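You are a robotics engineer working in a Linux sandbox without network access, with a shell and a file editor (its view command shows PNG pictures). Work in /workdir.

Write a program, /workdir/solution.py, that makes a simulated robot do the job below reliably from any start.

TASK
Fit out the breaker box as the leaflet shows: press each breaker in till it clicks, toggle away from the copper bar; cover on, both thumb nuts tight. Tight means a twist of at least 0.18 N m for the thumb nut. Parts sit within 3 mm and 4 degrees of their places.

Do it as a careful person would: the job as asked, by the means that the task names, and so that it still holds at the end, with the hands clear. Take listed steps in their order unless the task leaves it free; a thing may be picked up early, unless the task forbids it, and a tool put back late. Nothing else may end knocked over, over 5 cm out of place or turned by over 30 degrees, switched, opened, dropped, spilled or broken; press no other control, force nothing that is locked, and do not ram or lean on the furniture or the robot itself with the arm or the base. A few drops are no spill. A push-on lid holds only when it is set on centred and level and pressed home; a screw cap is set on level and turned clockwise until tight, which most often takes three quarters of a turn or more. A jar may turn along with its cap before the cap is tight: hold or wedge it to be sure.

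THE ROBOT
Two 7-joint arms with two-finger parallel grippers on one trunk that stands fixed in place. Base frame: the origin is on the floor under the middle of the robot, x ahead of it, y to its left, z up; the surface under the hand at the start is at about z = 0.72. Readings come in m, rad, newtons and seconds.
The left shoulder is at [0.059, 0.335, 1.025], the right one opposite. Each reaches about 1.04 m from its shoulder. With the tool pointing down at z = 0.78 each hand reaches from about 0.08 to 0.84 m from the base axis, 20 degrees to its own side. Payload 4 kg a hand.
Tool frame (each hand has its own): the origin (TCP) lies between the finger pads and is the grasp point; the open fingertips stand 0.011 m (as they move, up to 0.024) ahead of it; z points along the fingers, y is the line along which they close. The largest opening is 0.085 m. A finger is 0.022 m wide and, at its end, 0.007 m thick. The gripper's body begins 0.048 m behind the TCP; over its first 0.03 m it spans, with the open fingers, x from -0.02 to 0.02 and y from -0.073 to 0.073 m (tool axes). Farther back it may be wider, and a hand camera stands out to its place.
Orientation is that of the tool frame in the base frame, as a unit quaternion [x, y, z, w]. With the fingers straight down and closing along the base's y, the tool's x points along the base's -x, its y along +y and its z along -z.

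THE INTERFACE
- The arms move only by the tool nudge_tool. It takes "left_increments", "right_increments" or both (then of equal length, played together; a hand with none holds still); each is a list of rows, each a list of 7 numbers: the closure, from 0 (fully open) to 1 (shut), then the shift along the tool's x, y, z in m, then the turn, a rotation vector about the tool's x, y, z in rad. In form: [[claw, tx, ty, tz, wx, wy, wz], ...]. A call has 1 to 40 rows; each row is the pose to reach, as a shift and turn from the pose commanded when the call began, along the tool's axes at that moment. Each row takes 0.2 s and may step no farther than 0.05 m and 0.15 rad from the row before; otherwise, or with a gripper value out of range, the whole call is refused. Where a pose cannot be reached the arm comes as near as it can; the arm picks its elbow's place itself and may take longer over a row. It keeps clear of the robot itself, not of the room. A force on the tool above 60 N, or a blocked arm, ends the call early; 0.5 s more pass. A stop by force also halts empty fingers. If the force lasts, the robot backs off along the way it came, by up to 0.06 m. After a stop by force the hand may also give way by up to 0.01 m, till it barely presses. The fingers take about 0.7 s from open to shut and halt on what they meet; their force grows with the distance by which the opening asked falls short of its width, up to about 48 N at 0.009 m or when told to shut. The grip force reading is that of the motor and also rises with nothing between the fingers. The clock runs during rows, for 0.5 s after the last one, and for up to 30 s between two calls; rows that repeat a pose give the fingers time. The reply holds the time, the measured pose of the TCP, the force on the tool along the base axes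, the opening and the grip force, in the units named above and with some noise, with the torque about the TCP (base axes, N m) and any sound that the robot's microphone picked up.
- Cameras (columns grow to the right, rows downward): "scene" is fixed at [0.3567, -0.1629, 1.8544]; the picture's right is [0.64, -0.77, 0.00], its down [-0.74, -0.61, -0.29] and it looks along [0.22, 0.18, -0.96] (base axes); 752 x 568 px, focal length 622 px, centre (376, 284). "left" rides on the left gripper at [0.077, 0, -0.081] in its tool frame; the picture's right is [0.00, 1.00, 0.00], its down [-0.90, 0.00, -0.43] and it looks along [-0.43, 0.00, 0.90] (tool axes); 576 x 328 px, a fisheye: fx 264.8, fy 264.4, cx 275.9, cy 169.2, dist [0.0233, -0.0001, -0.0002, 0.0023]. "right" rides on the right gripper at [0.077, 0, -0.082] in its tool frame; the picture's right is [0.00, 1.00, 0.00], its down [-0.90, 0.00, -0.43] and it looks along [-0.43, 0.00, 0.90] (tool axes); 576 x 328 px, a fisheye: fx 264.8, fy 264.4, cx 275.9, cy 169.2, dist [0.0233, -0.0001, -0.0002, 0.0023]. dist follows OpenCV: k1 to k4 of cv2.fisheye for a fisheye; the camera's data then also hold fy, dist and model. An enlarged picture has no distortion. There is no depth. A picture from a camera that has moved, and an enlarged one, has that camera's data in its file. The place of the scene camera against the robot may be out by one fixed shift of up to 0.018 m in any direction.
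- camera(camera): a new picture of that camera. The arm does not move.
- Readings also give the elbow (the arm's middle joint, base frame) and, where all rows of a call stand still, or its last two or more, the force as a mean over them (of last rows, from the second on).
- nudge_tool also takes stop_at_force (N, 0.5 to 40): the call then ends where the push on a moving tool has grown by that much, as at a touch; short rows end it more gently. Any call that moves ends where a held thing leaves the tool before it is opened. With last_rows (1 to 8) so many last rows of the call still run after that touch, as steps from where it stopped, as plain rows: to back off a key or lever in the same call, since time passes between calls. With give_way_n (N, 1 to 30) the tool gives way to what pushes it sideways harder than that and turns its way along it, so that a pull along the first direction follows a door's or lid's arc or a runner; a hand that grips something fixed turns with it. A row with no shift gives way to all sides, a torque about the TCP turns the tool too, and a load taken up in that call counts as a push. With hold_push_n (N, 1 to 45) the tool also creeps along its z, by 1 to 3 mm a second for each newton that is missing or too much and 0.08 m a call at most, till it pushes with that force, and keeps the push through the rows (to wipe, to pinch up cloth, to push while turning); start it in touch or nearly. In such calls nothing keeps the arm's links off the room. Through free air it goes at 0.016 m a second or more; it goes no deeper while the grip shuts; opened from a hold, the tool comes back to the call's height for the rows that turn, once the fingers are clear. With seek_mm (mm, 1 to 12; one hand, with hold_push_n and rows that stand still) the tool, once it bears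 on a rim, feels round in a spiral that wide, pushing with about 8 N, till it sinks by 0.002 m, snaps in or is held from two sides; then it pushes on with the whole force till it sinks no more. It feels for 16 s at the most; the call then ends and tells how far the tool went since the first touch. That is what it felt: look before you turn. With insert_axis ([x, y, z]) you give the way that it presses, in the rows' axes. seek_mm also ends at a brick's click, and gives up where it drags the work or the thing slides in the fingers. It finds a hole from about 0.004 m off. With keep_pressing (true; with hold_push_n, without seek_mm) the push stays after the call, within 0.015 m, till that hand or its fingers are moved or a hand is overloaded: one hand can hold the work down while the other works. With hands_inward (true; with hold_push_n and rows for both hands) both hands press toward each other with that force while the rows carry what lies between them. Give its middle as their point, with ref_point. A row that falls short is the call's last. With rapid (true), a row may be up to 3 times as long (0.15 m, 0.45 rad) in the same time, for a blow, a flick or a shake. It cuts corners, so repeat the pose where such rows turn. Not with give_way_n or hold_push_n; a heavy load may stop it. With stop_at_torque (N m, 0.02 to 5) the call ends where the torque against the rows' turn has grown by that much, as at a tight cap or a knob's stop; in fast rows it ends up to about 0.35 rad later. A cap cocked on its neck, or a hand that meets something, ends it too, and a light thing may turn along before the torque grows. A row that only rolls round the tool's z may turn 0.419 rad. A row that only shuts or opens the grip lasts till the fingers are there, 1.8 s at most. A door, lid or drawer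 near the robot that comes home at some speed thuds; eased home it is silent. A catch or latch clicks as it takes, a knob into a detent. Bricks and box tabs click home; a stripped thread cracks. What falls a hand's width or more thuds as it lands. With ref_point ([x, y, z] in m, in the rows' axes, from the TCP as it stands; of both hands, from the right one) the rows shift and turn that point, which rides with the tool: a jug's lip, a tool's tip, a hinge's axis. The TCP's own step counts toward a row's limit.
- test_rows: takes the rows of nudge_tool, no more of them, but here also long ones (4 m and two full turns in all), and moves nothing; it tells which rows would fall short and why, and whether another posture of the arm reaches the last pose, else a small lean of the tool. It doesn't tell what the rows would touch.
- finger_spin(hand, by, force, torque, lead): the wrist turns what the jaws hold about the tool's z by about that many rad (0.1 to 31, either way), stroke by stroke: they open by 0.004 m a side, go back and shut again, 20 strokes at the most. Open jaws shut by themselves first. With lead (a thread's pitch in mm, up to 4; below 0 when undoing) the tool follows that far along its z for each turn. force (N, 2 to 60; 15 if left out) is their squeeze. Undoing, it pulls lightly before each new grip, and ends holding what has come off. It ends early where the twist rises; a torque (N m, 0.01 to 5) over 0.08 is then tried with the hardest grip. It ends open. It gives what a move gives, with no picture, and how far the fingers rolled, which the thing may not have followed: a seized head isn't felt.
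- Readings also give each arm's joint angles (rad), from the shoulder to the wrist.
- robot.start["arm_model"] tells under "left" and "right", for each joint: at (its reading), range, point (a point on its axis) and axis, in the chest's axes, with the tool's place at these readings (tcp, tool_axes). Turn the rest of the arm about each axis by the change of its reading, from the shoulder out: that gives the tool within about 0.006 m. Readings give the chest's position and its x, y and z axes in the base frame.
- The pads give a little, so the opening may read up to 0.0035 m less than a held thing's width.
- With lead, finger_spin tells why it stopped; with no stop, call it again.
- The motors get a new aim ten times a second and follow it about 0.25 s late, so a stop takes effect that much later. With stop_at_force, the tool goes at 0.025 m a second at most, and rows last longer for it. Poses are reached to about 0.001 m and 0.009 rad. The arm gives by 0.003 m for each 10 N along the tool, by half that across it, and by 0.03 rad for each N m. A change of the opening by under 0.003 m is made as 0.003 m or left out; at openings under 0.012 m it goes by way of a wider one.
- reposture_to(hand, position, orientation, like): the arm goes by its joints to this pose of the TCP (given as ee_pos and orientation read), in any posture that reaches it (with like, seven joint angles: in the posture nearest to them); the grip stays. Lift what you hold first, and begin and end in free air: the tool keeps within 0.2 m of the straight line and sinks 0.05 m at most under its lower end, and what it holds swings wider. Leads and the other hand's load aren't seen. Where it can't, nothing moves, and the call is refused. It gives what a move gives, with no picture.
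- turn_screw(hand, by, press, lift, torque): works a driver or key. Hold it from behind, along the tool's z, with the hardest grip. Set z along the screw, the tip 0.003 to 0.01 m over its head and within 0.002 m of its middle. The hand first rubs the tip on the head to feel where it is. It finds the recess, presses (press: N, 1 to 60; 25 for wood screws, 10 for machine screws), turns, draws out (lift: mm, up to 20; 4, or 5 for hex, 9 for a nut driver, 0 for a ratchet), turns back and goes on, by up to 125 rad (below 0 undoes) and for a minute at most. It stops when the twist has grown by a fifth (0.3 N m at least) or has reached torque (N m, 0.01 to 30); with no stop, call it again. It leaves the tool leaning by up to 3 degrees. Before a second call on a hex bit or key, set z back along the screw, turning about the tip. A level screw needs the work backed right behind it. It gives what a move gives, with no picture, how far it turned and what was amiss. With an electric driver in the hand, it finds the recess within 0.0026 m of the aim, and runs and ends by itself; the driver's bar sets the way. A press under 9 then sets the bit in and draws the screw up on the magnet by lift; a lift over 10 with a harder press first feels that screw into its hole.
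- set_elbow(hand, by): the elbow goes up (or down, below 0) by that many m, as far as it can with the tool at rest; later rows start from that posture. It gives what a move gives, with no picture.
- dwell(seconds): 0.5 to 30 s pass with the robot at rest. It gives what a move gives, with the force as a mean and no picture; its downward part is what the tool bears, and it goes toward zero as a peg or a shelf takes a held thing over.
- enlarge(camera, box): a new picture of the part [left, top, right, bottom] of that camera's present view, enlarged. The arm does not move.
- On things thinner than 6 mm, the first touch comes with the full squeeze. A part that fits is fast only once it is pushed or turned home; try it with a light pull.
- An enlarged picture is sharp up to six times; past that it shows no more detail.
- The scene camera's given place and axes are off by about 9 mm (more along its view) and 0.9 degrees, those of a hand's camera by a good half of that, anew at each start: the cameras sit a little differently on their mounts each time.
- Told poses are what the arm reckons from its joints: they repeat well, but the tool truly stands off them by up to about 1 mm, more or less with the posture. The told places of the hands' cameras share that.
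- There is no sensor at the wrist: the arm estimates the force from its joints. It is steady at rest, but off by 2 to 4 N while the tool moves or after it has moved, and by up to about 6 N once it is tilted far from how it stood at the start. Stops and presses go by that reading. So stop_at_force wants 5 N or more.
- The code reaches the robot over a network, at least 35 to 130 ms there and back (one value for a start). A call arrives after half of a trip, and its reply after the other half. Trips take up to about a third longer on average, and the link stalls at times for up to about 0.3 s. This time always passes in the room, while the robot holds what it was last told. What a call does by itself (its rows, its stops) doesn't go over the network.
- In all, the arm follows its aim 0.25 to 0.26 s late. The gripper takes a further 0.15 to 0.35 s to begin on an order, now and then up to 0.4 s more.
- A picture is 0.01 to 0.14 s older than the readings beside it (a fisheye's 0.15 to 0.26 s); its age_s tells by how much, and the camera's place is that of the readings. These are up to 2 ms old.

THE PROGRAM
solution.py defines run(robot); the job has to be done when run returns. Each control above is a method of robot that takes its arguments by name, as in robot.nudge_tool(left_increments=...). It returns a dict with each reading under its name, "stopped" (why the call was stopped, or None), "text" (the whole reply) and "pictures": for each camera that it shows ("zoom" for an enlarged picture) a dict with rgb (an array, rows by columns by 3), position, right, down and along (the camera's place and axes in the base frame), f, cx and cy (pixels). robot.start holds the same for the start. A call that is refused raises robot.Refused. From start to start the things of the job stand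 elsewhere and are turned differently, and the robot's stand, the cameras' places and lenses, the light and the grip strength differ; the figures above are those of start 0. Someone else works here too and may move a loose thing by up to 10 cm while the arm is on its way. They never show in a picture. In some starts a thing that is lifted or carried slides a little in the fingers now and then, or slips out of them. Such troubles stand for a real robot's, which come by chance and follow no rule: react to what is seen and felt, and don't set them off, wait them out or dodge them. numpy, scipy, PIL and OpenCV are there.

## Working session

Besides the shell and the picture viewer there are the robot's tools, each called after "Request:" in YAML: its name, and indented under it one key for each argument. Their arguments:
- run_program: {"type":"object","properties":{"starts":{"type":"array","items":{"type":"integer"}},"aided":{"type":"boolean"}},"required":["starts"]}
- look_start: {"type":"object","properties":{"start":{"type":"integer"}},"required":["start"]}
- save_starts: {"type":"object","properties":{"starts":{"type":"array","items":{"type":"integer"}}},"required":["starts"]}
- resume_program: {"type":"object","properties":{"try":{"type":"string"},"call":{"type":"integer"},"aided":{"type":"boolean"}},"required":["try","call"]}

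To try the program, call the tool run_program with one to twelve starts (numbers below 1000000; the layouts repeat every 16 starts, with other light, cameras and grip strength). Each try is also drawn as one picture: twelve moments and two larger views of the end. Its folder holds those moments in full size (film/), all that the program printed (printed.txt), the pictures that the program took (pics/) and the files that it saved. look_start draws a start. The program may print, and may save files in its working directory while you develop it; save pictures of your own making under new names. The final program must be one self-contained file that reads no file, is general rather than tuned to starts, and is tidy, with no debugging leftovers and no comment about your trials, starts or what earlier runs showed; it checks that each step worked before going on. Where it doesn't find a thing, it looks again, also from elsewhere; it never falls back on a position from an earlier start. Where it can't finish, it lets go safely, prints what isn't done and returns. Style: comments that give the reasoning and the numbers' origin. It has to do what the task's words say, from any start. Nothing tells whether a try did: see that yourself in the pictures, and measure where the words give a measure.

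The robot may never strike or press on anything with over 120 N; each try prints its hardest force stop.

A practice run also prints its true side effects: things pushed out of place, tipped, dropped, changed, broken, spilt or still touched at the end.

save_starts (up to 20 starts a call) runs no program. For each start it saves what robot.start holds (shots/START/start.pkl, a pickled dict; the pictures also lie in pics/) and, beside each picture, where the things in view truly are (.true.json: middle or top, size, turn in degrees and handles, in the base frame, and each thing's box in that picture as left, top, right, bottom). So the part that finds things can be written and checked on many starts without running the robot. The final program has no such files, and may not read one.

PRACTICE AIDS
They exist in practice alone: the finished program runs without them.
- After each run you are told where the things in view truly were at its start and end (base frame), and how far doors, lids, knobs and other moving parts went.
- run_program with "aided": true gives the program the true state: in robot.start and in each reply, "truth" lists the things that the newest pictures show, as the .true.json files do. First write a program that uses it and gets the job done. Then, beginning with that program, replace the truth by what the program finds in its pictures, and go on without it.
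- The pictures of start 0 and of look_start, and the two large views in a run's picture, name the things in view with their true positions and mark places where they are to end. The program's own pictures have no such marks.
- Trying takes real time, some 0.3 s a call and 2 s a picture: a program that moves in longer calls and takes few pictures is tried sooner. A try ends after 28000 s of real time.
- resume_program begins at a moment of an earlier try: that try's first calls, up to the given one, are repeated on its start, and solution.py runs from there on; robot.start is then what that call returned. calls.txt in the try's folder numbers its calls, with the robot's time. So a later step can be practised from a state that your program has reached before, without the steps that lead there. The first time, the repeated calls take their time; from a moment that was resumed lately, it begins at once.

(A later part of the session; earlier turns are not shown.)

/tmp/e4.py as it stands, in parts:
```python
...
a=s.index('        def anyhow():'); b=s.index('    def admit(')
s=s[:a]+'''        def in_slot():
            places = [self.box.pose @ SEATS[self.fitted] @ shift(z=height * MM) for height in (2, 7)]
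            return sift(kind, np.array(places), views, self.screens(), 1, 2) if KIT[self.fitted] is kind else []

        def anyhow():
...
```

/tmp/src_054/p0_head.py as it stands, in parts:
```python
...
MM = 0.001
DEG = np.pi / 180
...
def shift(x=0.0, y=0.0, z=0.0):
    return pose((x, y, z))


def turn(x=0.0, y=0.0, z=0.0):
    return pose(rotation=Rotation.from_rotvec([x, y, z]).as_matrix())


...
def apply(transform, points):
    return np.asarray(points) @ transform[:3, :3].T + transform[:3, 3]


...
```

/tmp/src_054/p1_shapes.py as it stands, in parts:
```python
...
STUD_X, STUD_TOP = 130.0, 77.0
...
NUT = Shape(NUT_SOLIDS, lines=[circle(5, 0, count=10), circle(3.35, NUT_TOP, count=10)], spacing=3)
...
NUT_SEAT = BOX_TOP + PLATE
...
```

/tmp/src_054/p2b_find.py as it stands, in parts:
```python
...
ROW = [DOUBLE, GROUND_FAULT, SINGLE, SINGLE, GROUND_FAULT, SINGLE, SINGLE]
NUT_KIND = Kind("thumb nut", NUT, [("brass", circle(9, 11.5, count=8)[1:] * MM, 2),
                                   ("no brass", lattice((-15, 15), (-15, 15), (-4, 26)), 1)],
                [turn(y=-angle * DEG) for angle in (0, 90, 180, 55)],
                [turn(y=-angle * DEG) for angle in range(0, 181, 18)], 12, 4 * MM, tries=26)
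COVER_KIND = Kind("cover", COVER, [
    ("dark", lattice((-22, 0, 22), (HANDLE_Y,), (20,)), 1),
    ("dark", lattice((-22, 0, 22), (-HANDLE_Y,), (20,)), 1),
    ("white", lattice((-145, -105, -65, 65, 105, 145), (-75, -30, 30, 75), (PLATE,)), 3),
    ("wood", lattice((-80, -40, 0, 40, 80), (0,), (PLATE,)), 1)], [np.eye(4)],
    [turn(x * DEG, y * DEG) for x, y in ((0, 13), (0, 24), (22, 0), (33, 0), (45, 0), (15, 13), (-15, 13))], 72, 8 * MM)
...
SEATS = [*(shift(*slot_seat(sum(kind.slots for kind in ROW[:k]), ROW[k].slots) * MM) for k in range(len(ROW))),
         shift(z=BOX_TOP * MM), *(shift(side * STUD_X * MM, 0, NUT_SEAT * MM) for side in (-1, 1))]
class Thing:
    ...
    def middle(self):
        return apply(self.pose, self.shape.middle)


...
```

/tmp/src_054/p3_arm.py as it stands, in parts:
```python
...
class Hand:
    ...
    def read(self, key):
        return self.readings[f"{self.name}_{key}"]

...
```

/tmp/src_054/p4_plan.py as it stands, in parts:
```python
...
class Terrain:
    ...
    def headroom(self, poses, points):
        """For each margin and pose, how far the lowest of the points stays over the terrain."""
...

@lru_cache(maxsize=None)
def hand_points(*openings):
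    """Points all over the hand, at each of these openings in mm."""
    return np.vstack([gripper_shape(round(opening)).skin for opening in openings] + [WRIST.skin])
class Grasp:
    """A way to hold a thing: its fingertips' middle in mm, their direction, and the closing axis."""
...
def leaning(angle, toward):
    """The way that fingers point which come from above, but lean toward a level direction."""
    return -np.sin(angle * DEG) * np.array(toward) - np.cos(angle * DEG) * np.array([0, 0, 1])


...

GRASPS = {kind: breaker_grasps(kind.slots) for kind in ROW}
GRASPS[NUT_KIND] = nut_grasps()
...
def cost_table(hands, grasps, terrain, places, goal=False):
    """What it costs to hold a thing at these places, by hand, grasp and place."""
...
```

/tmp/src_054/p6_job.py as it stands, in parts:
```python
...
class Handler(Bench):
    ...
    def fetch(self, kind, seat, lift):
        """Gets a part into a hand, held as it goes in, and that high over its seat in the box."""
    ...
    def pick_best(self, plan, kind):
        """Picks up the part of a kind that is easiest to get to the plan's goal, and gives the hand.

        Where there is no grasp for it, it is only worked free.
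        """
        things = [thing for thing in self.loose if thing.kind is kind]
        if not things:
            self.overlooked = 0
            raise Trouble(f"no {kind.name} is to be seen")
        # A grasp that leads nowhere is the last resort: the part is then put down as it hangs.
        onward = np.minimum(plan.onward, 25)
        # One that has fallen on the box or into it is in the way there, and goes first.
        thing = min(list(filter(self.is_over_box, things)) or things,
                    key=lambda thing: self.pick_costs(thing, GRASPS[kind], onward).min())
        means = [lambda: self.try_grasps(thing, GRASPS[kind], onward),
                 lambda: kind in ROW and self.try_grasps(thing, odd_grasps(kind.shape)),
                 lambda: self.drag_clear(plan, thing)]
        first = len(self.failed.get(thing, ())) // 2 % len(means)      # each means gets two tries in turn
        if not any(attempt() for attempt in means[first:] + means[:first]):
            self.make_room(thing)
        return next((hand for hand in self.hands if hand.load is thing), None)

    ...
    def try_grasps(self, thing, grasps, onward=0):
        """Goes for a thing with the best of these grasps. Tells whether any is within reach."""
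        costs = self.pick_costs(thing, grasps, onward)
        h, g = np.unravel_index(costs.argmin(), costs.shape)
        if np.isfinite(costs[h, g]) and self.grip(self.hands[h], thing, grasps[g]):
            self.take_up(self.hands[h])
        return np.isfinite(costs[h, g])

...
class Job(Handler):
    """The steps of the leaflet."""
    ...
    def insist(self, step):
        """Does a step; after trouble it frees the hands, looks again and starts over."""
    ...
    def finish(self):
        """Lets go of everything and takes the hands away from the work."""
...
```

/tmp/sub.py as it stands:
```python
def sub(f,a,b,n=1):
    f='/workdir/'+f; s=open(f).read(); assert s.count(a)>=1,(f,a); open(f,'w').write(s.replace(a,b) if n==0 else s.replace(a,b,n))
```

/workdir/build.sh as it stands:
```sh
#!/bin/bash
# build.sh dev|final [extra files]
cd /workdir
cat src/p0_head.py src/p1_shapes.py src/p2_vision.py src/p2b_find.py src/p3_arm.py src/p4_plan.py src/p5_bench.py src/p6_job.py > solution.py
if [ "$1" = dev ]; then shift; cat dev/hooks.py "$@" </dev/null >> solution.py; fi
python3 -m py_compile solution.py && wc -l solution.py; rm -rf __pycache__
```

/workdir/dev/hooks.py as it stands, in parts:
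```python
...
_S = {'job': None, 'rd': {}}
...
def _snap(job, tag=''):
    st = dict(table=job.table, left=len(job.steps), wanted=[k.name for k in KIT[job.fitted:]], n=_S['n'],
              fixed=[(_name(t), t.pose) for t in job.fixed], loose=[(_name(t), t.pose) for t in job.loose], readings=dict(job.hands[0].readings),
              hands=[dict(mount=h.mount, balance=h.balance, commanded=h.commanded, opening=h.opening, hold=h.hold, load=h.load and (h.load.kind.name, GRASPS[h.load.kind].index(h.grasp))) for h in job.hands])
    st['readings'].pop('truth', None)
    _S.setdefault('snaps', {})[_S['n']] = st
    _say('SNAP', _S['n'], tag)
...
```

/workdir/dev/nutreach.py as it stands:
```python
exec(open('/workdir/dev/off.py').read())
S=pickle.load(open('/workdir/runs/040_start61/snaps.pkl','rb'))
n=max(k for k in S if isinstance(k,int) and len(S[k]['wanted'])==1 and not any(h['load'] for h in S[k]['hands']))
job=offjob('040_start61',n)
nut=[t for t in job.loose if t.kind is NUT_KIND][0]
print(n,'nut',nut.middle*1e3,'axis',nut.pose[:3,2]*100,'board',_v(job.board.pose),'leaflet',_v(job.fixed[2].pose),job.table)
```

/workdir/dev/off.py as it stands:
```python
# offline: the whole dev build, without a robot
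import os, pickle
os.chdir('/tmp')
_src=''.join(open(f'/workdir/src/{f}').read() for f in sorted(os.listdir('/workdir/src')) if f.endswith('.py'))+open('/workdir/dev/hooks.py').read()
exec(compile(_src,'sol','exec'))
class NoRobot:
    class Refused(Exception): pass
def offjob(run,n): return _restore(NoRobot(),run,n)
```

```bash
cd /workdir && cat > /tmp/a.py <<'E'
exec(open('/workdir/dev/nutreach.py').read())
import time
def family(yaws,angles,asides,play=4.5,depth=2.5):
    grasps=[]
    for yaw, angle, aside, sign in product(np.arange(yaws)*2*np.pi/yaws, angles, asides, (1,-1)):
        toward, closing = np.array([np.cos(yaw), np.sin(yaw), 0]), np.array([-np.sin(yaw), np.cos(yaw), 0])
        forward=leaning(angle,toward)
        grasps.append(Grasp((0,0,11)+depth*forward+aside*np.cross(closing,forward),forward,sign*closing,26,abs(aside)/7,play=play))
    return grasps
F={'old':GRASPS[NUT_KIND],'A':family(24,range(0,181,10),(0,7,-7)),'B':family(12,range(0,181,10),(0,7,-7))}
terrain=job.terrain(nut)
def count(G,place):
    place=place@turn(z=np.arctan2(place[2,1],place[2,0]))
    return int(np.isfinite(cost_table(job.hands,G,terrain,place[None])).sum())
t=time.time(); print({k:count(G,nut.pose) for k,G in F.items()},time.time()-t)
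rng=np.random.default_rng(1); res=[]
while len(res)<120:
    rest=NUT_KIND.rests[rng.integers(4)]; p=turn(z=rng.uniform(0,6.28))@rest
    xy=np.array([rng.uniform(0.808,0.85),rng.uniform(-0.5,-0.335),0])
    p=shift(*(xy-apply(p,NUT.middle)*[1,1,0]))@shift(z=job.table)@p
    if terrain.headroom([p],NUT.skin)[0,0]<-1*MM: continue
    res.append([*(xy[:2]*1e3),round(np.degrees(np.arccos(p[2,2]))),round(np.degrees(np.arctan2(p[1,2],p[0,2])))]+[count(G,p) for G in F.values()])
res=np.array(res); print('none:',(res[:,4:]==0).mean(axis=0)*100); print(res[res[:,5]==0].round().astype(int))
E
python3 /tmp/a.py
```

```text
471 nut [ 811.1 -387.   732.5] axis [81.4  8.9 57.4] board [ 640.  -110.   719.6    0.     0.   -89.9] leaflet [ 810.3 -110.9  719.7   -0.    -0.   -89.9] 0.719665070492177
{'old': 0, 'A': 18, 'B': 8} 0.379652738571167/tmp/a.py:22: RuntimeWarning: invalid value encountered in arccos
  res.append([*(xy[:2]*1e3),round(np.degrees(np.arccos(p[2,2]))),round(np.degrees(np.arctan2(p[1,2],p[0,2])))]+[count(G,p) for G in F.values()])
Traceback (most recent call last):
  File "/tmp/a.py", line 22, in <module>
    res.append([*(xy[:2]*1e3),round(np.degrees(np.arccos(p[2,2]))),round(np.degrees(np.arctan2(p[1,2],p[0,2])))]+[count(G,p) for G in F.values()])
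                              ~~~~~^^^^^^^^^^^^^^^^^^^^^^^^^^^^^^^
ValueError: cannot convert float NaN to integer
```

```bash
cd /workdir && sed -i 's/np.arccos(p\[2,2\])/np.arccos(p[2,2].clip(-1,1))/' /tmp/a.py && python3 /tmp/a.py
```

```text
471 nut [ 811.1 -387.   732.5] axis [81.4  8.9 57.4] board [ 640.  -110.   719.6    0.     0.   -89.9] leaflet [ 810.3 -110.9  719.7   -0.    -0.   -89.9] 0.719665070492177
{'old': 0, 'A': 18, 'B': 8} 0.3846743106842041
none: [21.7 12.5 20.8]
[[ 819 -376   90 -107    1    0    0]
 [ 842 -341  180   50    0    0    0]
 [ 819 -488   90  -92    2    0    0]
 [ 832 -340    0    0    0    0    0]
 [ 825 -345   55  -69    0    0    0]
 [ 829 -340  180 -174    0    0    0]
 [ 848 -343  180  -18    0    0    0]
 [ 828 -438   90 -117    4    0    0]
 [ 823 -410   90 -107    3    0    0]
 [ 823 -344    0    0    0    0    0]
 [ 826 -349  180   20    0    0    0]
 [ 819 -377   90  -68    0    0    0]
 [ 821 -386   55   78    0    0    0]
 [ 822 -400   90   67    4    0    0]
 [ 822 -344    0    0    0    0    0]]
```

```bash
cd /workdir && python3 - <<'E'
exec(open('/tmp/sub.py').read())
sub('src/p4_plan.py','''@lru_cache(maxsize=None)
def odd_grasps(shape):
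    """For a breaker in a tight spot''','''def odd_breaker_grasps(shape):
    """For a breaker in a tight spot''')
sub('src/p4_plan.py','''GRASPS = {kind: breaker_grasps''','''def odd_nut_grasps():
    """For a nut in a tight spot: from all round, with the tips only 2.5 mm past where the pads touch it.

    The pads close across the disc, on its faces, or level on one that leans on its hub.
    """
    grasps = []
    for (slant, cost), yaw, angle in product(((0, 0), (90, 1), (-90, 1), (55, 3), (-55, 3)), *[range(0, 360, 15)] * 2):
        axes = (turn(z=yaw * DEG) @ turn(x=slant * DEG) @ turn(y=angle * DEG))[:3, :3].T
        points = NUT.corners @ axes.T / MM                     # across the pads, closing, forward
        x, y, z = np.transpose([points[np.abs(points[:, 1] - face) < 0.3].mean(axis=0)
                                for face in (points[:, 1].min(), points[:, 1].max())])
        grasps += [Grasp((x.mean() + aside, y.mean(), z.max() + 2.5) @ axes, axes[2], axes[1],
                         round(np.ptp(y) - 1), cost + abs(aside) / 7, play=4.5)
                   for aside in (0, 7, -7) if np.ptp(x) / 2 + abs(aside) < 9 and (abs(slant) < 90 or yaw == 0)]
    return grasps


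@lru_cache(maxsize=None)
def odd_grasps(kind):
    return odd_nut_grasps() if kind is NUT_KIND else odd_breaker_grasps(kind.shape)


GRASPS = {kind: breaker_grasps''')
sub('src/p6_job.py','''lambda: kind in ROW and self.try_grasps(thing, odd_grasps(kind.shape)),''','''lambda: kind is not COVER_KIND and self.try_grasps(thing, odd_grasps(kind)),''')
E
awk 'length>120' src/*.py; grep -rn "odd_grasps" dev/*.py | head -3
python3 - <<'E'
s=open('/tmp/a.py').read()
s=s.replace("'A':family(24,range(0,181,10),(0,7,-7)),'B':family(12,range(0,181,10),(0,7,-7))}","'odd':odd_grasps(NUT_KIND)}; print(len(F['odd']),sorted({g.width for g in F['odd']}))")
open('/tmp/a.py','w').write(s)
E
python3 /tmp/a.py; for r in 053_start85 054_start96 054_start111 054_start99; do echo $r $(grep finger_spin runs/$r/calls.txt | awk '{printf "#%s@%d ", $1,$2}'); done
```

```text
471 nut [ 811.1 -387.   732.5] axis [81.4  8.9 57.4] board [ 640.  -110.   719.6    0.     0.   -89.9] leaflet [ 810.3 -110.9  719.7   -0.    -0.   -89.9] 0.719665070492177
3728 [16, 26]
{'old': 0, 'odd': 13} 0.3167910575866699
none: [21.7  7.5]
[[ 849 -341    0    0    0    0]
 [ 842 -341  180   50    0    0]
 [ 832 -340    0    0    0    0]
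 [ 825 -345   55  -69    0    0]
 [ 829 -340  180 -174    0    0]
 [ 848 -343  180  -18    0    0]
 [ 823 -344    0    0    0    0]
 [ 826 -349  180   20    0    0]
 [ 822 -344    0    0    0    0]]
053_start85 #399@849 #400@921 #411@980 #412@991 #413@1003 #464@1166 #465@1226 #466@1267 #467@1279 #468@1291
054_start96 #445@1013 #446@1086 #447@1127 #448@1139 #449@1150 #488@1281 #489@1342 #490@1417 #491@1432 #502@1459 #503@1473
054_start111 #361@805 #362@878 #363@917 #364@929 #365@941 #425@1119 #426@1191 #427@1227 #438@1256 #439@1268 #440@1285
054_start99 #779@1689 #780@1761 #781@1799 #782@1811 #783@1819 #850@2013 #851@2072 #852@2121 #853@2150 #854@2161 #855@2184
```

```bash
cd /workdir && cat > /tmp/t.py <<'E'
_S['limit'] = 260
def _test(robot):
    job = Job(robot)
    for _ in range(2): job.insist(job.steps.pop(0)[1])
    _snap(job, 'stock')
    nuts = sorted((t for t in job.loose if t.kind is NUT_KIND), key=lambda t: t.middle[0])
    top = SEATS[-1] @ shift(z=(STUD_TOP - NUT_SEAT) * MM)
    _pb = job.pick_best
    def pb(plan, kind):
        job.loose.remove(nuts[0]); job.fixed.append(nuts[0])
        try: return _pb(plan, kind)
        finally: job.fixed.pop(); job.loose.append(nuts[0])
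    job.pick_best = pb
    # the odd grasps first, to try them
    job.failed[nuts[1]] = [(job.hands[0], GRASPS[COVER_KIND][0])] * 2
    print(job.insist(lambda: job.fetch(NUT_KIND, top, 25 * MM)))
    job.finish()
E
./build.sh dev /tmp/t.py
```

```text
2364 solution.py
```

Request:
run_program:
  starts: [109,93,99,94,29]
  aided: true

```text
start 109: the program ran to its end; ended at 319 s after 145 calls; force stops 0; side effects: none; picture: runs/055_start109/film.png
truly, at the start (base frame, m): breaker cover middle [0.595, -0.41, 0.753], turned -90.0 degrees; double breaker middle [0.692, 0.252, 0.757], turned 26.0 degrees; ground-fault breaker middle [0.604, 0.188, 0.744], turned -152.0 degrees; single breaker middle [0.628, 0.39, 0.74], turned 90.0 degrees; single breaker middle [0.661, 0.125, 0.744], turned -95.0 degrees; ground-fault breaker middle [0.461, 0.083, 0.74], turned -180.0 degrees; single breaker middle [0.458, 0.204, 0.739], turned -180.0 degrees; single breaker middle [0.8, 0.178, 0.744], turned 0.0 degrees; thumb nut middle [0.75, -0.223, 0.74], turned 164.0 degrees; thumb nut middle [0.811, -0.384, 0.733], turned -147.0 degrees; breaker box middle [0.595, -0.07, 0.771], turned -90.0 degrees; breaker box kit board middle [0.64, -0.11, 0.73], turned -90.0 degrees
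truly, at the end (base frame, m): breaker cover middle [0.595, -0.41, 0.753], turned -90.0 degrees; double breaker middle [0.692, 0.252, 0.757], turned 26.0 degrees; ground-fault breaker middle [0.604, 0.188, 0.744], turned -152.0 degrees; single breaker middle [0.628, 0.39, 0.74], turned 90.0 degrees; single breaker middle [0.661, 0.125, 0.744], turned -95.0 degrees; ground-fault breaker middle [0.461, 0.083, 0.74], turned -180.0 degrees; single breaker middle [0.458, 0.204, 0.739], turned -180.0 degrees; single breaker middle [0.8, 0.178, 0.744], turned 0.0 degrees; thumb nut middle [0.75, -0.223, 0.74], turned 164.0 degrees; thumb nut middle [0.388, 0.128, 0.728], turned 93.0 degrees
Trouble: the thumb nut slipped in the right hand.
True

start 93: the program ran to its end; ended at 350 s after 156 calls; force stops 0; side effects: none; picture: runs/055_start93/film.png
truly, at the start (base frame, m): breaker cover middle [0.595, -0.41, 0.753], turned -90.0 degrees; double breaker middle [0.692, 0.252, 0.757], turned 26.0 degrees; ground-fault breaker middle [0.604, 0.188, 0.744], turned -152.0 degrees; single breaker middle [0.628, 0.39, 0.74], turned 90.0 degrees; single breaker middle [0.661, 0.125, 0.744], turned -95.0 degrees; ground-fault breaker middle [0.461, 0.083, 0.74], turned -180.0 degrees; single breaker middle [0.458, 0.204, 0.739], turned -180.0 degrees; single breaker middle [0.8, 0.178, 0.744], turned 0.0 degrees; thumb nut middle [0.75, -0.223, 0.74], turned 164.0 degrees; thumb nut middle [0.811, -0.384, 0.733], turned -147.0 degrees; breaker box middle [0.595, -0.07, 0.771], turned -90.0 degrees; breaker box kit board middle [0.64, -0.11, 0.73], turned -90.0 degrees
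truly, at the end (base frame, m): breaker cover middle [0.595, -0.41, 0.753], turned -90.0 degrees; double breaker middle [0.692, 0.252, 0.757], turned 26.0 degrees; ground-fault breaker middle [0.604, 0.188, 0.744], turned -152.0 degrees; single breaker middle [0.628, 0.39, 0.74], turned 90.0 degrees; single breaker middle [0.661, 0.125, 0.744], turned -95.0 degrees; ground-fault breaker middle [0.461, 0.083, 0.74], turned -180.0 degrees; single breaker middle [0.458, 0.204, 0.739], turned -180.0 degrees; single breaker middle [0.8, 0.178, 0.744], turned 0.0 degrees; thumb nut middle [0.75, -0.223, 0.74], turned 164.0 degrees; thumb nut middle [0.384, 0.13, 0.728], turned 166.0 degrees
Trouble: the thumb nut slipped in the right hand.
True

start 99: the program ran to its end; ended at 366 s after 153 calls; force stops 0; side effects: none; picture: runs/055_start99/film.png
truly, at the start (base frame, m): breaker cover middle [0.595, -0.31, 0.753], turned -90.0 degrees; double breaker middle [0.759, 0.465, 0.757], turned 125.0 degrees; ground-fault breaker middle [0.631, 0.477, 0.743], turned 90.0 degrees; single breaker middle [0.525, 0.24, 0.744], turned -39.0 degrees; single breaker middle [0.698, 0.289, 0.744], turned -141.0 degrees; ground-fault breaker middle [0.66, 0.228, 0.744], turned -89.0 degrees; single breaker middle [0.551, 0.369, 0.744], turned -58.0 degrees; single breaker middle [0.658, 0.387, 0.744], turned -88.0 degrees; thumb nut middle [0.758, -0.385, 0.74], turned 0.0 degrees; thumb nut middle [0.816, -0.35, 0.733], turned -86.0 degrees; breaker box middle [0.595, 0.03, 0.771], turned -90.0 degrees; breaker box kit board middle [0.64, -0.01, 0.73], turned -90.0 degrees; breaker box leaflet middle [0.903, -0.01, 0.853], turned -90.0 degrees
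truly, at the end (base frame, m): breaker cover middle [0.595, -0.31, 0.753], turned -90.0 degrees; double breaker middle [0.759, 0.465, 0.757], turned 125.0 degrees; ground-fault breaker middle [0.631, 0.477, 0.743], turned 90.0 degrees; single breaker middle [0.525, 0.24, 0.744], turned -39.0 degrees; single breaker middle [0.698, 0.289, 0.744], turned -141.0 degrees; ground-fault breaker middle [0.66, 0.228, 0.744], turned -89.0 degrees; single breaker middle [0.551, 0.369, 0.744], turned -58.0 degrees; single breaker middle [0.658, 0.387, 0.744], turned -88.0 degrees; thumb nut middle [0.758, -0.385, 0.74], turned 0.0 degrees; thumb nut middle [0.384, -0.01, 0.728], turned 33.0 degrees
Trouble: the thumb nut slipped in the left hand.
Trouble: the thumb nut slipped in the right hand.
True

start 94: the program ran to its end; ended at 158 s after 68 calls; force stops 0; side effects: none; picture: runs/055_start94/film.png
truly, at the start (base frame, m): breaker cover middle [0.595, -0.36, 0.753], turned -90.0 degrees; double breaker middle [0.821, 0.27, 0.753], turned 0.0 degrees; ground-fault breaker middle [0.489, 0.263, 0.744], turned 47.0 degrees; single breaker middle [0.675, 0.283, 0.744], turned 130.0 degrees; single breaker middle [0.581, 0.45, 0.739], turned 90.0 degrees; ground-fault breaker middle [0.722, -0.036, 0.744], turned -167.0 degrees; single breaker middle [0.56, 0.257, 0.769], turned 30.0 degrees; single breaker middle [0.706, 0.395, 0.744], turned 144.0 degrees; thumb nut middle [0.833, -0.363, 0.728], turned -21.0 degrees; thumb nut middle [0.739, -0.153, 0.74], turned -122.0 degrees; breaker box middle [0.595, -0.02, 0.771], turned -90.0 degrees; breaker box kit board middle [0.64, -0.06, 0.73], turned -90.0 degrees
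truly, at the end (base frame, m): breaker cover middle [0.595, -0.36, 0.753], turned -90.0 degrees; double breaker middle [0.821, 0.27, 0.753], turned 0.0 degrees; ground-fault breaker middle [0.489, 0.263, 0.744], turned 47.0 degrees; single breaker middle [0.675, 0.283, 0.744], turned 130.0 degrees; single breaker middle [0.581, 0.45, 0.739], turned 90.0 degrees; ground-fault breaker middle [0.722, -0.036, 0.744], turned -167.0 degrees; single breaker middle [0.56, 0.257, 0.769], turned 30.0 degrees; single breaker middle [0.706, 0.395, 0.744], turned 144.0 degrees; thumb nut middle [0.385, 0.122, 0.728], turned 124.0 degrees; thumb nut middle [0.739, -0.153, 0.74], turned -122.0 degrees
True

start 29: the program ran to its end; ended at 317 s after 147 calls; force stops 0; side effects: none; picture: runs/055_start29/film.png
truly, at the start (base frame, m): breaker cover middle [0.595, -0.41, 0.753], turned -90.0 degrees; double breaker middle [0.692, 0.251, 0.757], turned 26.0 degrees; ground-fault breaker middle [0.604, 0.188, 0.744], turned -152.0 degrees; single breaker middle [0.628, 0.39, 0.74], turned 90.0 degrees; single breaker middle [0.662, 0.124, 0.744], turned -95.0 degrees; ground-fault breaker middle [0.461, 0.083, 0.74], turned -180.0 degrees; single breaker middle [0.458, 0.204, 0.739], turned 180.0 degrees; single breaker middle [0.8, 0.177, 0.744], turned 0.0 degrees; thumb nut middle [0.75, -0.223, 0.74], turned 164.0 degrees; thumb nut middle [0.811, -0.385, 0.733], turned -147.0 degrees; breaker box middle [0.595, -0.07, 0.771], turned -90.0 degrees; breaker box kit board middle [0.64, -0.11, 0.73], turned -90.0 degrees
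truly, at the end (base frame, m): breaker cover middle [0.595, -0.41, 0.753], turned -90.0 degrees; double breaker middle [0.692, 0.251, 0.757], turned 26.0 degrees; ground-fault breaker middle [0.604, 0.188, 0.744], turned -152.0 degrees; single breaker middle [0.628, 0.39, 0.74], turned 90.0 degrees; single breaker middle [0.662, 0.124, 0.744], turned -95.0 degrees; ground-fault breaker middle [0.461, 0.083, 0.74], turned -180.0 degrees; single breaker middle [0.458, 0.204, 0.739], turned 180.0 degrees; single breaker middle [0.8, 0.177, 0.744], turned 0.0 degrees; thumb nut middle [0.75, -0.223, 0.74], turned 164.0 degrees; thumb nut middle [0.384, 0.129, 0.728], turned 29.0 degrees
True
```

```bash
cd /workdir; ls; ls tries 2>/dev/null | tail -20; cat tools/brief.sh; wc -l src/*.py
```

```text
build.sh
dev
pics
runs
shots
solution.py
src
start0
tools
#!/bin/bash
# brief.sh RUN [pattern] : the main events of a run
grep -E "${2:-PICK|TROUBLE|STOCK |UNWIND|FAST|ON STUD|Error|PUT_DOWN|DRAG|MAKE_ROOM|END}" /workdir/runs/$1/log.txt | grep -v TAKE_STOCK | cut -c1-${3:-150} | sed 's/  */ /g'
    94 src/p0_head.py
   212 src/p1_shapes.py
   219 src/p2_vision.py
   311 src/p2b_find.py
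   168 src/p3_arm.py
   251 src/p4_plan.py
   391 src/p5_bench.py
   591 src/p6_job.py
  2237 total
```

```bash
cd /workdir; ls runs | tail -8; for s in 109 93 99; do echo == $s; tools/brief.sh 055_start$s; done
```

```text
054_start97
054_start98
054_start99
055_start109
055_start29
055_start93
055_start94
055_start99
== 109
 57.6 STOCK {'fallen': False} [('dou', [692, 251, 758], 90), ('gro', [604, 188, 745], 90), ('sin', [628, 390, 740], 95), ('sin', [800, 177, 745], 90
 171.2 STOCK {'fallen': False} [('dou', [691, 252, 757], 90), ('gro', [604, 188, 745], 90), ('sin', [628, 390, 740], 95), ('sin', [800, 178, 745], 90
 171.2 PICK right thumb nut [ 811.2 -384.7 733. ] tilt 55 width 26 final False ODD fwd [-0.9 -0.2 -0.3] tooltilt 24
 212.4 PICK right thumb nut [387.5 9.2 733.6] tilt 90 width 26 final False fwd [-0.9 -0. -0.3] tooltilt 20
 231.9 TROUBLE in mind_load ('the thumb nut slipped in the right hand',) [ 387.1 -170.1 758.5]
 244.6 STOCK [('dou', [691, 252, 757], 90), ('gro', [604, 188, 745], 90), ('sin', [628, 390, 740], 95), ('sin', [800, 178, 745], 90), ('sin', [661, 
 244.6 PICK right thumb nut [ 446.7 -161.2 732.6] tilt 90 width 26 final False fwd [-0.7 -0. -0.7] tooltilt 45
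 274.2 PICK right thumb nut [387.5 9.2 728.4] tilt 0 width 26 final True fwd [ 0. 0. -1.] tooltilt 0
 319.4 END cpu 61.543470917
== 93
 58.1 STOCK {'fallen': False} [('dou', [691, 251, 757], 90), ('gro', [604, 187, 745], 90), ('sin', [628, 389, 740], 95), ('sin', [661, 124, 745], 87
 171.9 STOCK {'fallen': False} [('dou', [691, 251, 757], 90), ('gro', [604, 188, 745], 90), ('sin', [628, 389, 741], 96), ('sin', [661, 125, 745], 90
 171.9 PICK right thumb nut [ 810.7 -385.5 733.4] tilt 55 width 26 final False ODD fwd [-0.9 -0.2 -0.3] tooltilt 24
 213.2 PICK right thumb nut [384.4 9.6 733.2] tilt 90 width 26 final False fwd [-0.9 -0. -0.3] tooltilt 20
 236.9 PICK right thumb nut [ 384.3 -170.4 733.2] tilt 90 width 26 final False fwd [-0.7 -0. -0.7] tooltilt 45
 253.6 TROUBLE in mind_load ('the thumb nut slipped in the right hand',) [ 387.6 -169.9 768.7]
 266.8 STOCK [('dou', [691, 251, 757], 90), ('gro', [604, 188, 745], 90), ('sin', [628, 389, 741], 96), ('sin', [661, 125, 745], 90), ('sin', [799, 
 266.8 PICK right thumb nut [ 383.8 -166.8 732.8] tilt 90 width 26 final False fwd [-0.7 -0. -0.7] tooltilt 45
 297.6 PICK right thumb nut [384.4 9.6 728. ] tilt 0 width 26 final True fwd [ 0. 0. -1.] tooltilt 0
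 349.6 END cpu 68.440700278
== 99
 56.6 STOCK {'fallen': False} [('dou', [759, 465, 757], 90), ('gro', [631, 476, 742], 95), ('gro', [660, 228, 745], 92), ('sin', [550, 369, 744], 90
 56.6 PICK right thumb nut [ 815.4 -351.1 733.4] tilt 90 width 26 final False ODD fwd [-1. 0. 0.3] tooltilt 15
 110.0 PICK left thumb nut [384.6 -10.2 733.2] tilt 90 width 26 final False fwd [-0.9 -0. -0.3] tooltilt 20
 139.9 TROUBLE in mind_load ('the thumb nut slipped in the left hand',) [385.3 169.6 737.8]
 153.3 STOCK [('dou', [755, 462, 755], 90), ('gro', [629, 476, 741], 95), ('gro', [658, 228, 745], 90), ('sin', [550, 370, 742], 90), ('sin', [695, 
 153.3 PICK right thumb nut [380.8 141.6 721.6] tilt 0 width 26 final True fwd [ 0. 0. -1.] tooltilt 0
 169.5 PICK right thumb nut [381.2 142.1 728.4] tilt 180 width 26 final False fwd [-0.8 0. 0.6] tooltilt 55
 199.7 PICK left thumb nut [384.6 -10.2 733.2] tilt 90 width 26 final False fwd [-0.9 -0. -0.3] tooltilt 20
 213.5 PICK right thumb nut [403.7 8.4 733.5] tilt 90 width 26 final False fwd [-1. -0. -0.] tooltilt 0
 238.0 TROUBLE in mind_load ('the thumb nut slipped in the right hand',) [403.9 8.8 754.8]
 249.7 STOCK [('dou', [755, 462, 755], 90), ('gro', [629, 476, 741], 95), ('gro', [658, 228, 745], 90), ('sin', [550, 370, 743], 90), ('sin', [695, 
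 249.7 PICK right thumb nut [420.5 22.2 732.8] tilt 90 width 26 final False fwd [-1. -0. -0.] tooltilt 0
 276.9 PICK left thumb nut [384.9 109.8 733.2] tilt 90 width 26 final False fwd [-0.7 -0. -0.7] tooltilt 45
 311.0 PICK right thumb nut [385.1 169.8 728. ] tilt 0 width 26 final True fwd [ 0. 0. -1.] tooltilt 0
 365.9 END cpu 75.928656635
```

```bash
cd /workdir; cat src/p4_plan.py
```

```text
# ---------------------------------------------------------------------------- planning

class Terrain:
    """The heights of all that stands on the table, in cells of 2 mm; of what reaches down below a level, if given."""

    CELL, CORNER, SIZE = 2 * MM, np.array([0.1, -0.9]), (550, 900)
    MARGINS = (1, 3, 6)                    # cells by which the things are taken to be wider

    def __init__(self, things, table, below=np.inf):
        self.heights = np.full(self.SIZE, table, np.float32)
        for thing in things:
            for hull in thing.shape.hulls:
                corners = self.cells(apply(thing.pose, hull.points))
                area = tuple(slice(along.min(), along.max() + 1) for along in corners)
                ground = np.moveaxis(np.mgrid[area], 0, -1) * self.CELL + self.CORNER
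                planes = hull.equations @ inverse(thing.pose)
                rise = np.where(np.abs(planes[:, 2]) < 1e-6, 1e-6, planes[:, 2])
                levels = -(ground @ planes[:, :2].T + planes[:, 3]) / rise
                top, bottom = levels[..., rise > 0].min(axis=-1), levels[..., rise < 0].max(axis=-1)
                self.heights[area] = np.maximum(self.heights[area], np.where(bottom <= np.minimum(top, below), top, 0))
        self.widened = [cv2.dilate(self.heights, cv2.getStructuringElement(cv2.MORPH_ELLIPSE, (2 * m + 1,) * 2))
                        for m in self.MARGINS]

    def cells(self, points):
        index = np.rint((points[..., :2] - self.CORNER) / self.CELL).astype(np.int32)
        return tuple(np.clip(index[..., k], 0, self.SIZE[k] - 1) for k in (0, 1))

    def headroom(self, poses, points):
        """For each margin and pose, how far the lowest of the points stays over the terrain."""
        result = np.empty((len(self.MARGINS), len(poses)))
        for k, place in enumerate(poses):
            world = apply(place, points)
            cells = self.cells(world)
            result[:, k] = [np.min(world[:, 2] - heights[cells]) for heights in self.widened]
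        return result


@lru_cache(maxsize=None)
def hand_points(*openings):
    """Points all over the hand, at each of these openings in mm."""
    return np.vstack([gripper_shape(round(opening)).skin for opening in openings] + [WRIST.skin])


class Grasp:
    """A way to hold a thing: its fingertips' middle in mm, their direction, and the closing axis."""

    def __init__(self, tip, forward, closing, width, cost, play=7.0, final=False):
        forward, closing = np.array(forward, float), np.array(closing, float)
        self.tool = pose(np.array(tip) * MM - fingertip(width * MM) * forward,
                         np.array([np.cross(closing, forward), closing, forward]).T)
        self.width, self.opening = width, min(width + 2 * play, OPEN / MM)
        self.cost, self.final = cost, final


def leaning(angle, toward):
    """The way that fingers point which come from above, but lean toward a level direction."""
    return -np.sin(angle * DEG) * np.array(toward) - np.cos(angle * DEG) * np.array([0, 0, 1])


def breaker_grasps(slots):
    """A pad is 22 mm wide, and its corners stay 2.5 mm off the shoulders and off the table."""
    half, grasps = slots * PITCH / 2, []
    for flip in (1, -1):
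        along = (0, flip, 0)
        # Only the nose, taken straight from above, leaves room for the neighbours in the box.
        grasps += [Grasp((0, 0, SHOULDER + 2), (0, 0, -1), along, 40, 0.0, final=True)]
        for side in (1, -1):
            for angle in (35, 45, 55, 70, 90, 110, 125):
                sin, cos = np.sin(angle * DEG), abs(np.cos(angle * DEG))
                x = side * max(2.5 - half + 11 * cos, -9 * sin)
                forward = leaning(angle, (side, 0, 0))
                grasps += [Grasp((x, 0, 30 + 8 * forward[2]), forward, along, 74, 0.3)]
                if angle <= 90:
                    grasps += [Grasp((x, 0, SHOULDER + 2.5 + 11 * sin), forward, along, 40, 0.5)]
            # From a shoulder to the base or the notch, where both of its ends are blocked.
            for (end, low), lean in product(((-34, 0.0), (35, 8.5)), (-25, 0, 25)):
                sin, cos = np.sin(lean * DEG), np.cos(lean * DEG)
                if lean * end >= 0:
                    grasps += [Grasp((side * max(2.5 - half + 11 * abs(sin), -9), end, (SHOULDER + low) / 2),
                                     (-side * cos, -sin, 0), (0, 0, flip), SHOULDER - low, 1.5)]
        # Across its thickness, for one that stands on an end or on its head.
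        for angle in range(-135, 181, 45):
            forward = leaning(angle, (0, 1, 0))
            grasps += [Grasp((0, 0, 32) - 2 * forward, forward, (flip, 0, 0), 2 * half, 1.0)]
    return grasps


def nut_grasps():
    """Across the knurled disc, which lies 5 to 17 mm over the hub's end; on its side, also by its faces."""
    grasps = [Grasp((0, 0, NUT_TOP / 2) + 2.5 * forward, forward, (0, 0, sign), NUT_TOP, 1.0)
              for angle, sign in product(np.arange(-45, 46, 15) * DEG, (1, -1))
              for forward in [np.array([-np.cos(angle), np.sin(angle), 0])]]
    for yaw in np.arange(12) * 30 * DEG:
        toward, closing = np.array([np.cos(yaw), np.sin(yaw), 0]), (-np.sin(yaw), np.cos(yaw), 0)
        grasps += [Grasp((0, 0, 7.5), (0, 0, -1), closing, 26, 0.0, final=True)]
        for angle, sign in product((20, 35, 45, 55, 70, 90, 110, 125, 135, 145, 160), (1, -1)):
            sin = np.sin(angle * DEG)
            clear = max(7.5, 2.5 + 11 * sin)
            height = clear if angle < 60 else 11 if angle < 120 else NUT_TOP - clear
            grasps += [Grasp((0, 0, height) - 4 * sin * toward, leaning(angle, toward),
                             sign * np.array(closing), 26, 0.5 + 0.5 * (angle > 120))]
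    return grasps


def odd_breaker_grasps(shape):
    """For a breaker in a tight spot: wherever the pads meet opposite faces of its case on 70 mm2 (six points)."""
    grasps, case = [], shape.skin[:, 2] < (NOSE_TOP + 0.5) * MM
    for axes, angle in product((np.roll(np.eye(3), k, axis=0) for k in range(3)), np.arange(24) * 15 * DEG):
        axes = turn(y=angle)[:3, :3] @ axes                    # across the pads, closing, forward
        x, y, z = axes @ shape.skin.T / MM
        for across, reach in product(np.arange(x.min(), x.max(), 6), (6, 10, 15, 22, 30)):
            aside = np.abs(x - across)
            tip = z[aside < 12.5].min() + reach
            between_pads = y[(aside < 12.5) & (z < tip + 1.5)]
            faces = between_pads.min(), between_pads.max()
            covered = case & (aside < 10) & (z < tip - 1)
            first, second = (np.c_[x, z][covered & (np.abs(y - face) < 1.2)] for face in faces)
            opposite = np.any(np.linalg.norm(first[:, None] - second, axis=2) < 2.6, axis=1).sum()
            if opposite >= 6 and np.ptp(faces) < 78 and z[aside < 22].min() > tip - 52:    # short of the palm
                grasps += [Grasp((across, np.mean(faces), tip) @ axes, axes[2], flip * axes[1],
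                                 round(np.ptp(faces)), 16 / opposite, play=4.0) for flip in (1, -1)]
    return grasps


def odd_nut_grasps():
    """For a nut in a tight spot: from all round, with the tips only 2.5 mm past where the pads touch it.

    The pads close across the disc, on its faces, or level on one that leans on its hub.
    """
    grasps = []
    for (slant, cost), yaw, angle in product(((0, 0), (90, 1), (-90, 1), (55, 3), (-55, 3)), *[range(0, 360, 15)] * 2):
        axes = (turn(z=yaw * DEG) @ turn(x=slant * DEG) @ turn(y=angle * DEG))[:3, :3].T
        points = NUT.corners @ axes.T / MM                     # across the pads, closing, forward
        x, y, z = np.transpose([points[np.abs(points[:, 1] - face) < 0.3].mean(axis=0)
                                for face in (points[:, 1].min(), points[:, 1].max())])
        grasps += [Grasp((x.mean() + aside, y.mean(), z.max() + 2.5) @ axes, axes[2], axes[1],
                         round(np.ptp(y) - 1), cost + abs(aside) / 7, play=4.5)
                   for aside in (0, 7, -7) if np.ptp(x) / 2 + abs(aside) < 9 and (abs(slant) < 90 or yaw == 0)]
    return grasps


@lru_cache(maxsize=None)
def odd_grasps(kind):
    return odd_nut_grasps() if kind is NUT_KIND else odd_breaker_grasps(kind.shape)


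GRASPS = {kind: breaker_grasps(kind.slots) for kind in ROW}
GRASPS[NUT_KIND] = nut_grasps()
GRASPS[COVER_KIND] = [Grasp((0, side * HANDLE_Y, PLATE + 3), (0, 0, -1), (0, flip, 0), 12, 0.0, 10, True)
                      for side, flip in product((1, -1), repeat=2)]

ENTRY = shift(z=-25 * MM)                  # the last stretch to a grasp runs along the fingers
HOVER = shift(z=55 * MM)                   # and the one before it straight down


def grasp_costs(hands, terrain, tools, points, free=False):
    """What it costs each hand to come to each tool pose; infinite where it can't.

    With free, the room at these poses is known to be enough and isn't checked.
    """
    costs = np.full((len(hands), len(tools)), np.inf)
    index = np.flatnonzero(tools[:, 2, 2] < -np.cos(63 * DEG))
    crowding = np.zeros(len(tools))
    for stage in () if free else (np.eye(4), shift(z=-12 * MM), ENTRY):
        room = terrain.headroom(tools[index] @ stage, points)
        tight = (room[1] < 0.5 * MM) * 1.5 + (room[2] < 0) * 0.4 + (room[0] < 1.5 * MM) * 0.5
        crowding[index] = np.maximum(crowding[index], tight)
        index = index[room[0] > 0.3 * MM]
    if len(index):
        for k, hand in enumerate(hands):
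            low = hand.kinematics.solve(tools[index])[1]
            high = hand.kinematics.solve(HOVER @ tools[index] @ ENTRY)[1]
            costs[k, index] = np.maximum(low, high) + crowding[index]
    return costs


def cost_table(hands, grasps, terrain, places, goal=False):
    """What it costs to hold a thing at these places, by hand, grasp and place."""
    costs = np.full((len(hands), len(grasps), len(places)), np.inf)
    for size in {(grasp.width, grasp.opening) for grasp in grasps if len(places)}:
        group = [k for k, grasp in enumerate(grasps)
                 if (grasp.width, grasp.opening) == size and (grasp.final or not goal)]
        if group:
            tools = np.concatenate([places @ grasps[k].tool for k in group])
            found = grasp_costs(hands, terrain, tools, hand_points(*size), goal)
            costs[:, group] = found.reshape(len(hands), len(group), len(places))
    return costs + np.array([grasp.cost for grasp in grasps])[:, None] / 2


class Plan:
    """The cheapest ways to get a thing to its goal, by way of resting places if need be.

    places[0] is the goal. value[p] is what it costs to go on from place p, and
    onward[h, g] what it costs once hand h holds the thing by grasp g.
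    """

    REGRASP = 4.0                          # the cost of setting a thing down and taking it anew

    def __init__(self, hands, terrain, kind, goal, rests):
        self.places = np.array([goal, *rests])
        costs = np.concatenate([cost_table(hands, GRASPS[kind], terrain, self.places[:1], goal=True),
                                cost_table(hands, GRASPS[kind], terrain, self.places[1:])], axis=2)
        self.value = np.r_[0, np.full(len(rests), np.inf)]
        for _ in range(4):
            self.onward = np.min(costs + self.value, axis=2)
            self.value[1:] = self.REGRASP + np.min(costs + self.onward[:, :, None], axis=(0, 1))[1:]


def ways_to(hand, end):
    """Ways from the hand's pose to another, the plainest first."""
    def lean(tool):
        return turn(*swing((0, 0, -1), tool[:3, 2]))

    start = hand.commanded
    first, last = (heading(inverse(lean(tool)) @ tool @ FINGERS_DOWN) for tool in (start, end))
    least = (last - first + np.pi) % (2 * np.pi) - np.pi
    # Straight or bent toward the middle of the arm's reach, and either way round the upright.
    for bend, yaw in product((0, 0.5, 1), (least, least - np.copysign(2 * np.pi, least))):
        count = int(max(gap(start, end)[0] / 0.03, (abs(yaw) + gap(lean(start), lean(end))[1]) / 0.13)) + 1
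        way = []
        for share in np.linspace(0, 1, count + 1):
            blend = (1 - share) * start + share * end
            blend[:2, 3] += bend * np.sin(np.pi * share) * ([0.48, 0.22 * hand.side] - blend[:2, 3])
            way.append(shift(*blend[:3, 3]) @ lean(blend) @ turn(z=first + share * yaw) @ FINGERS_DOWN)
        yield np.array(way)
    # Else the way on which each joint turns evenly, as that stays within their ranges.
    first, last = hand.kinematics.solve([start, end])[0]
    first[6] += 2 * np.pi * np.round((hand.read("joint angles")[6] - first[6]) / (2 * np.pi))
    count = int(np.max(np.abs(last - first) / ([0.04] * 6 + [0.13]))) + 1
    yield np.array([start, *hand.kinematics.forward(np.linspace(first, last, count + 1))[0][1:]])


def lifted(way, terrain, points, clearance):
    """The way raised till it passes that high over everything, with slopes of 1 in 1."""
    need = way[:, 2, 3] + np.maximum(clearance - terrain.headroom(way, points)[-1], 0)
    steps = np.arange(len(way))
    raised = way.copy()
    raised[:, 2, 3] = np.max(need - 0.025 * np.maximum(np.abs(steps - steps[:, None]) - 1, 0), axis=1)
    return raised


def can_follow(hand, way):
    """Whether the arm reaches all of a way, and its last joint gets round without meeting its end."""
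    joints, costs = hand.kinematics.solve(way, any_roll=True)
    roll, now = np.unwrap(joints[:, 6]), hand.read("joint angles")[6]
    roll += 2 * np.pi * np.round((now - roll[0]) / (2 * np.pi))
    limit = max(JOINT_HIGH[6], abs(roll[0])) + 0.1
    return (np.isfinite(costs[2:-2]).all() and np.abs(np.diff(roll)).max() < 1
            and np.abs(roll).max() < limit and abs(roll[-1]) < np.pi)
```

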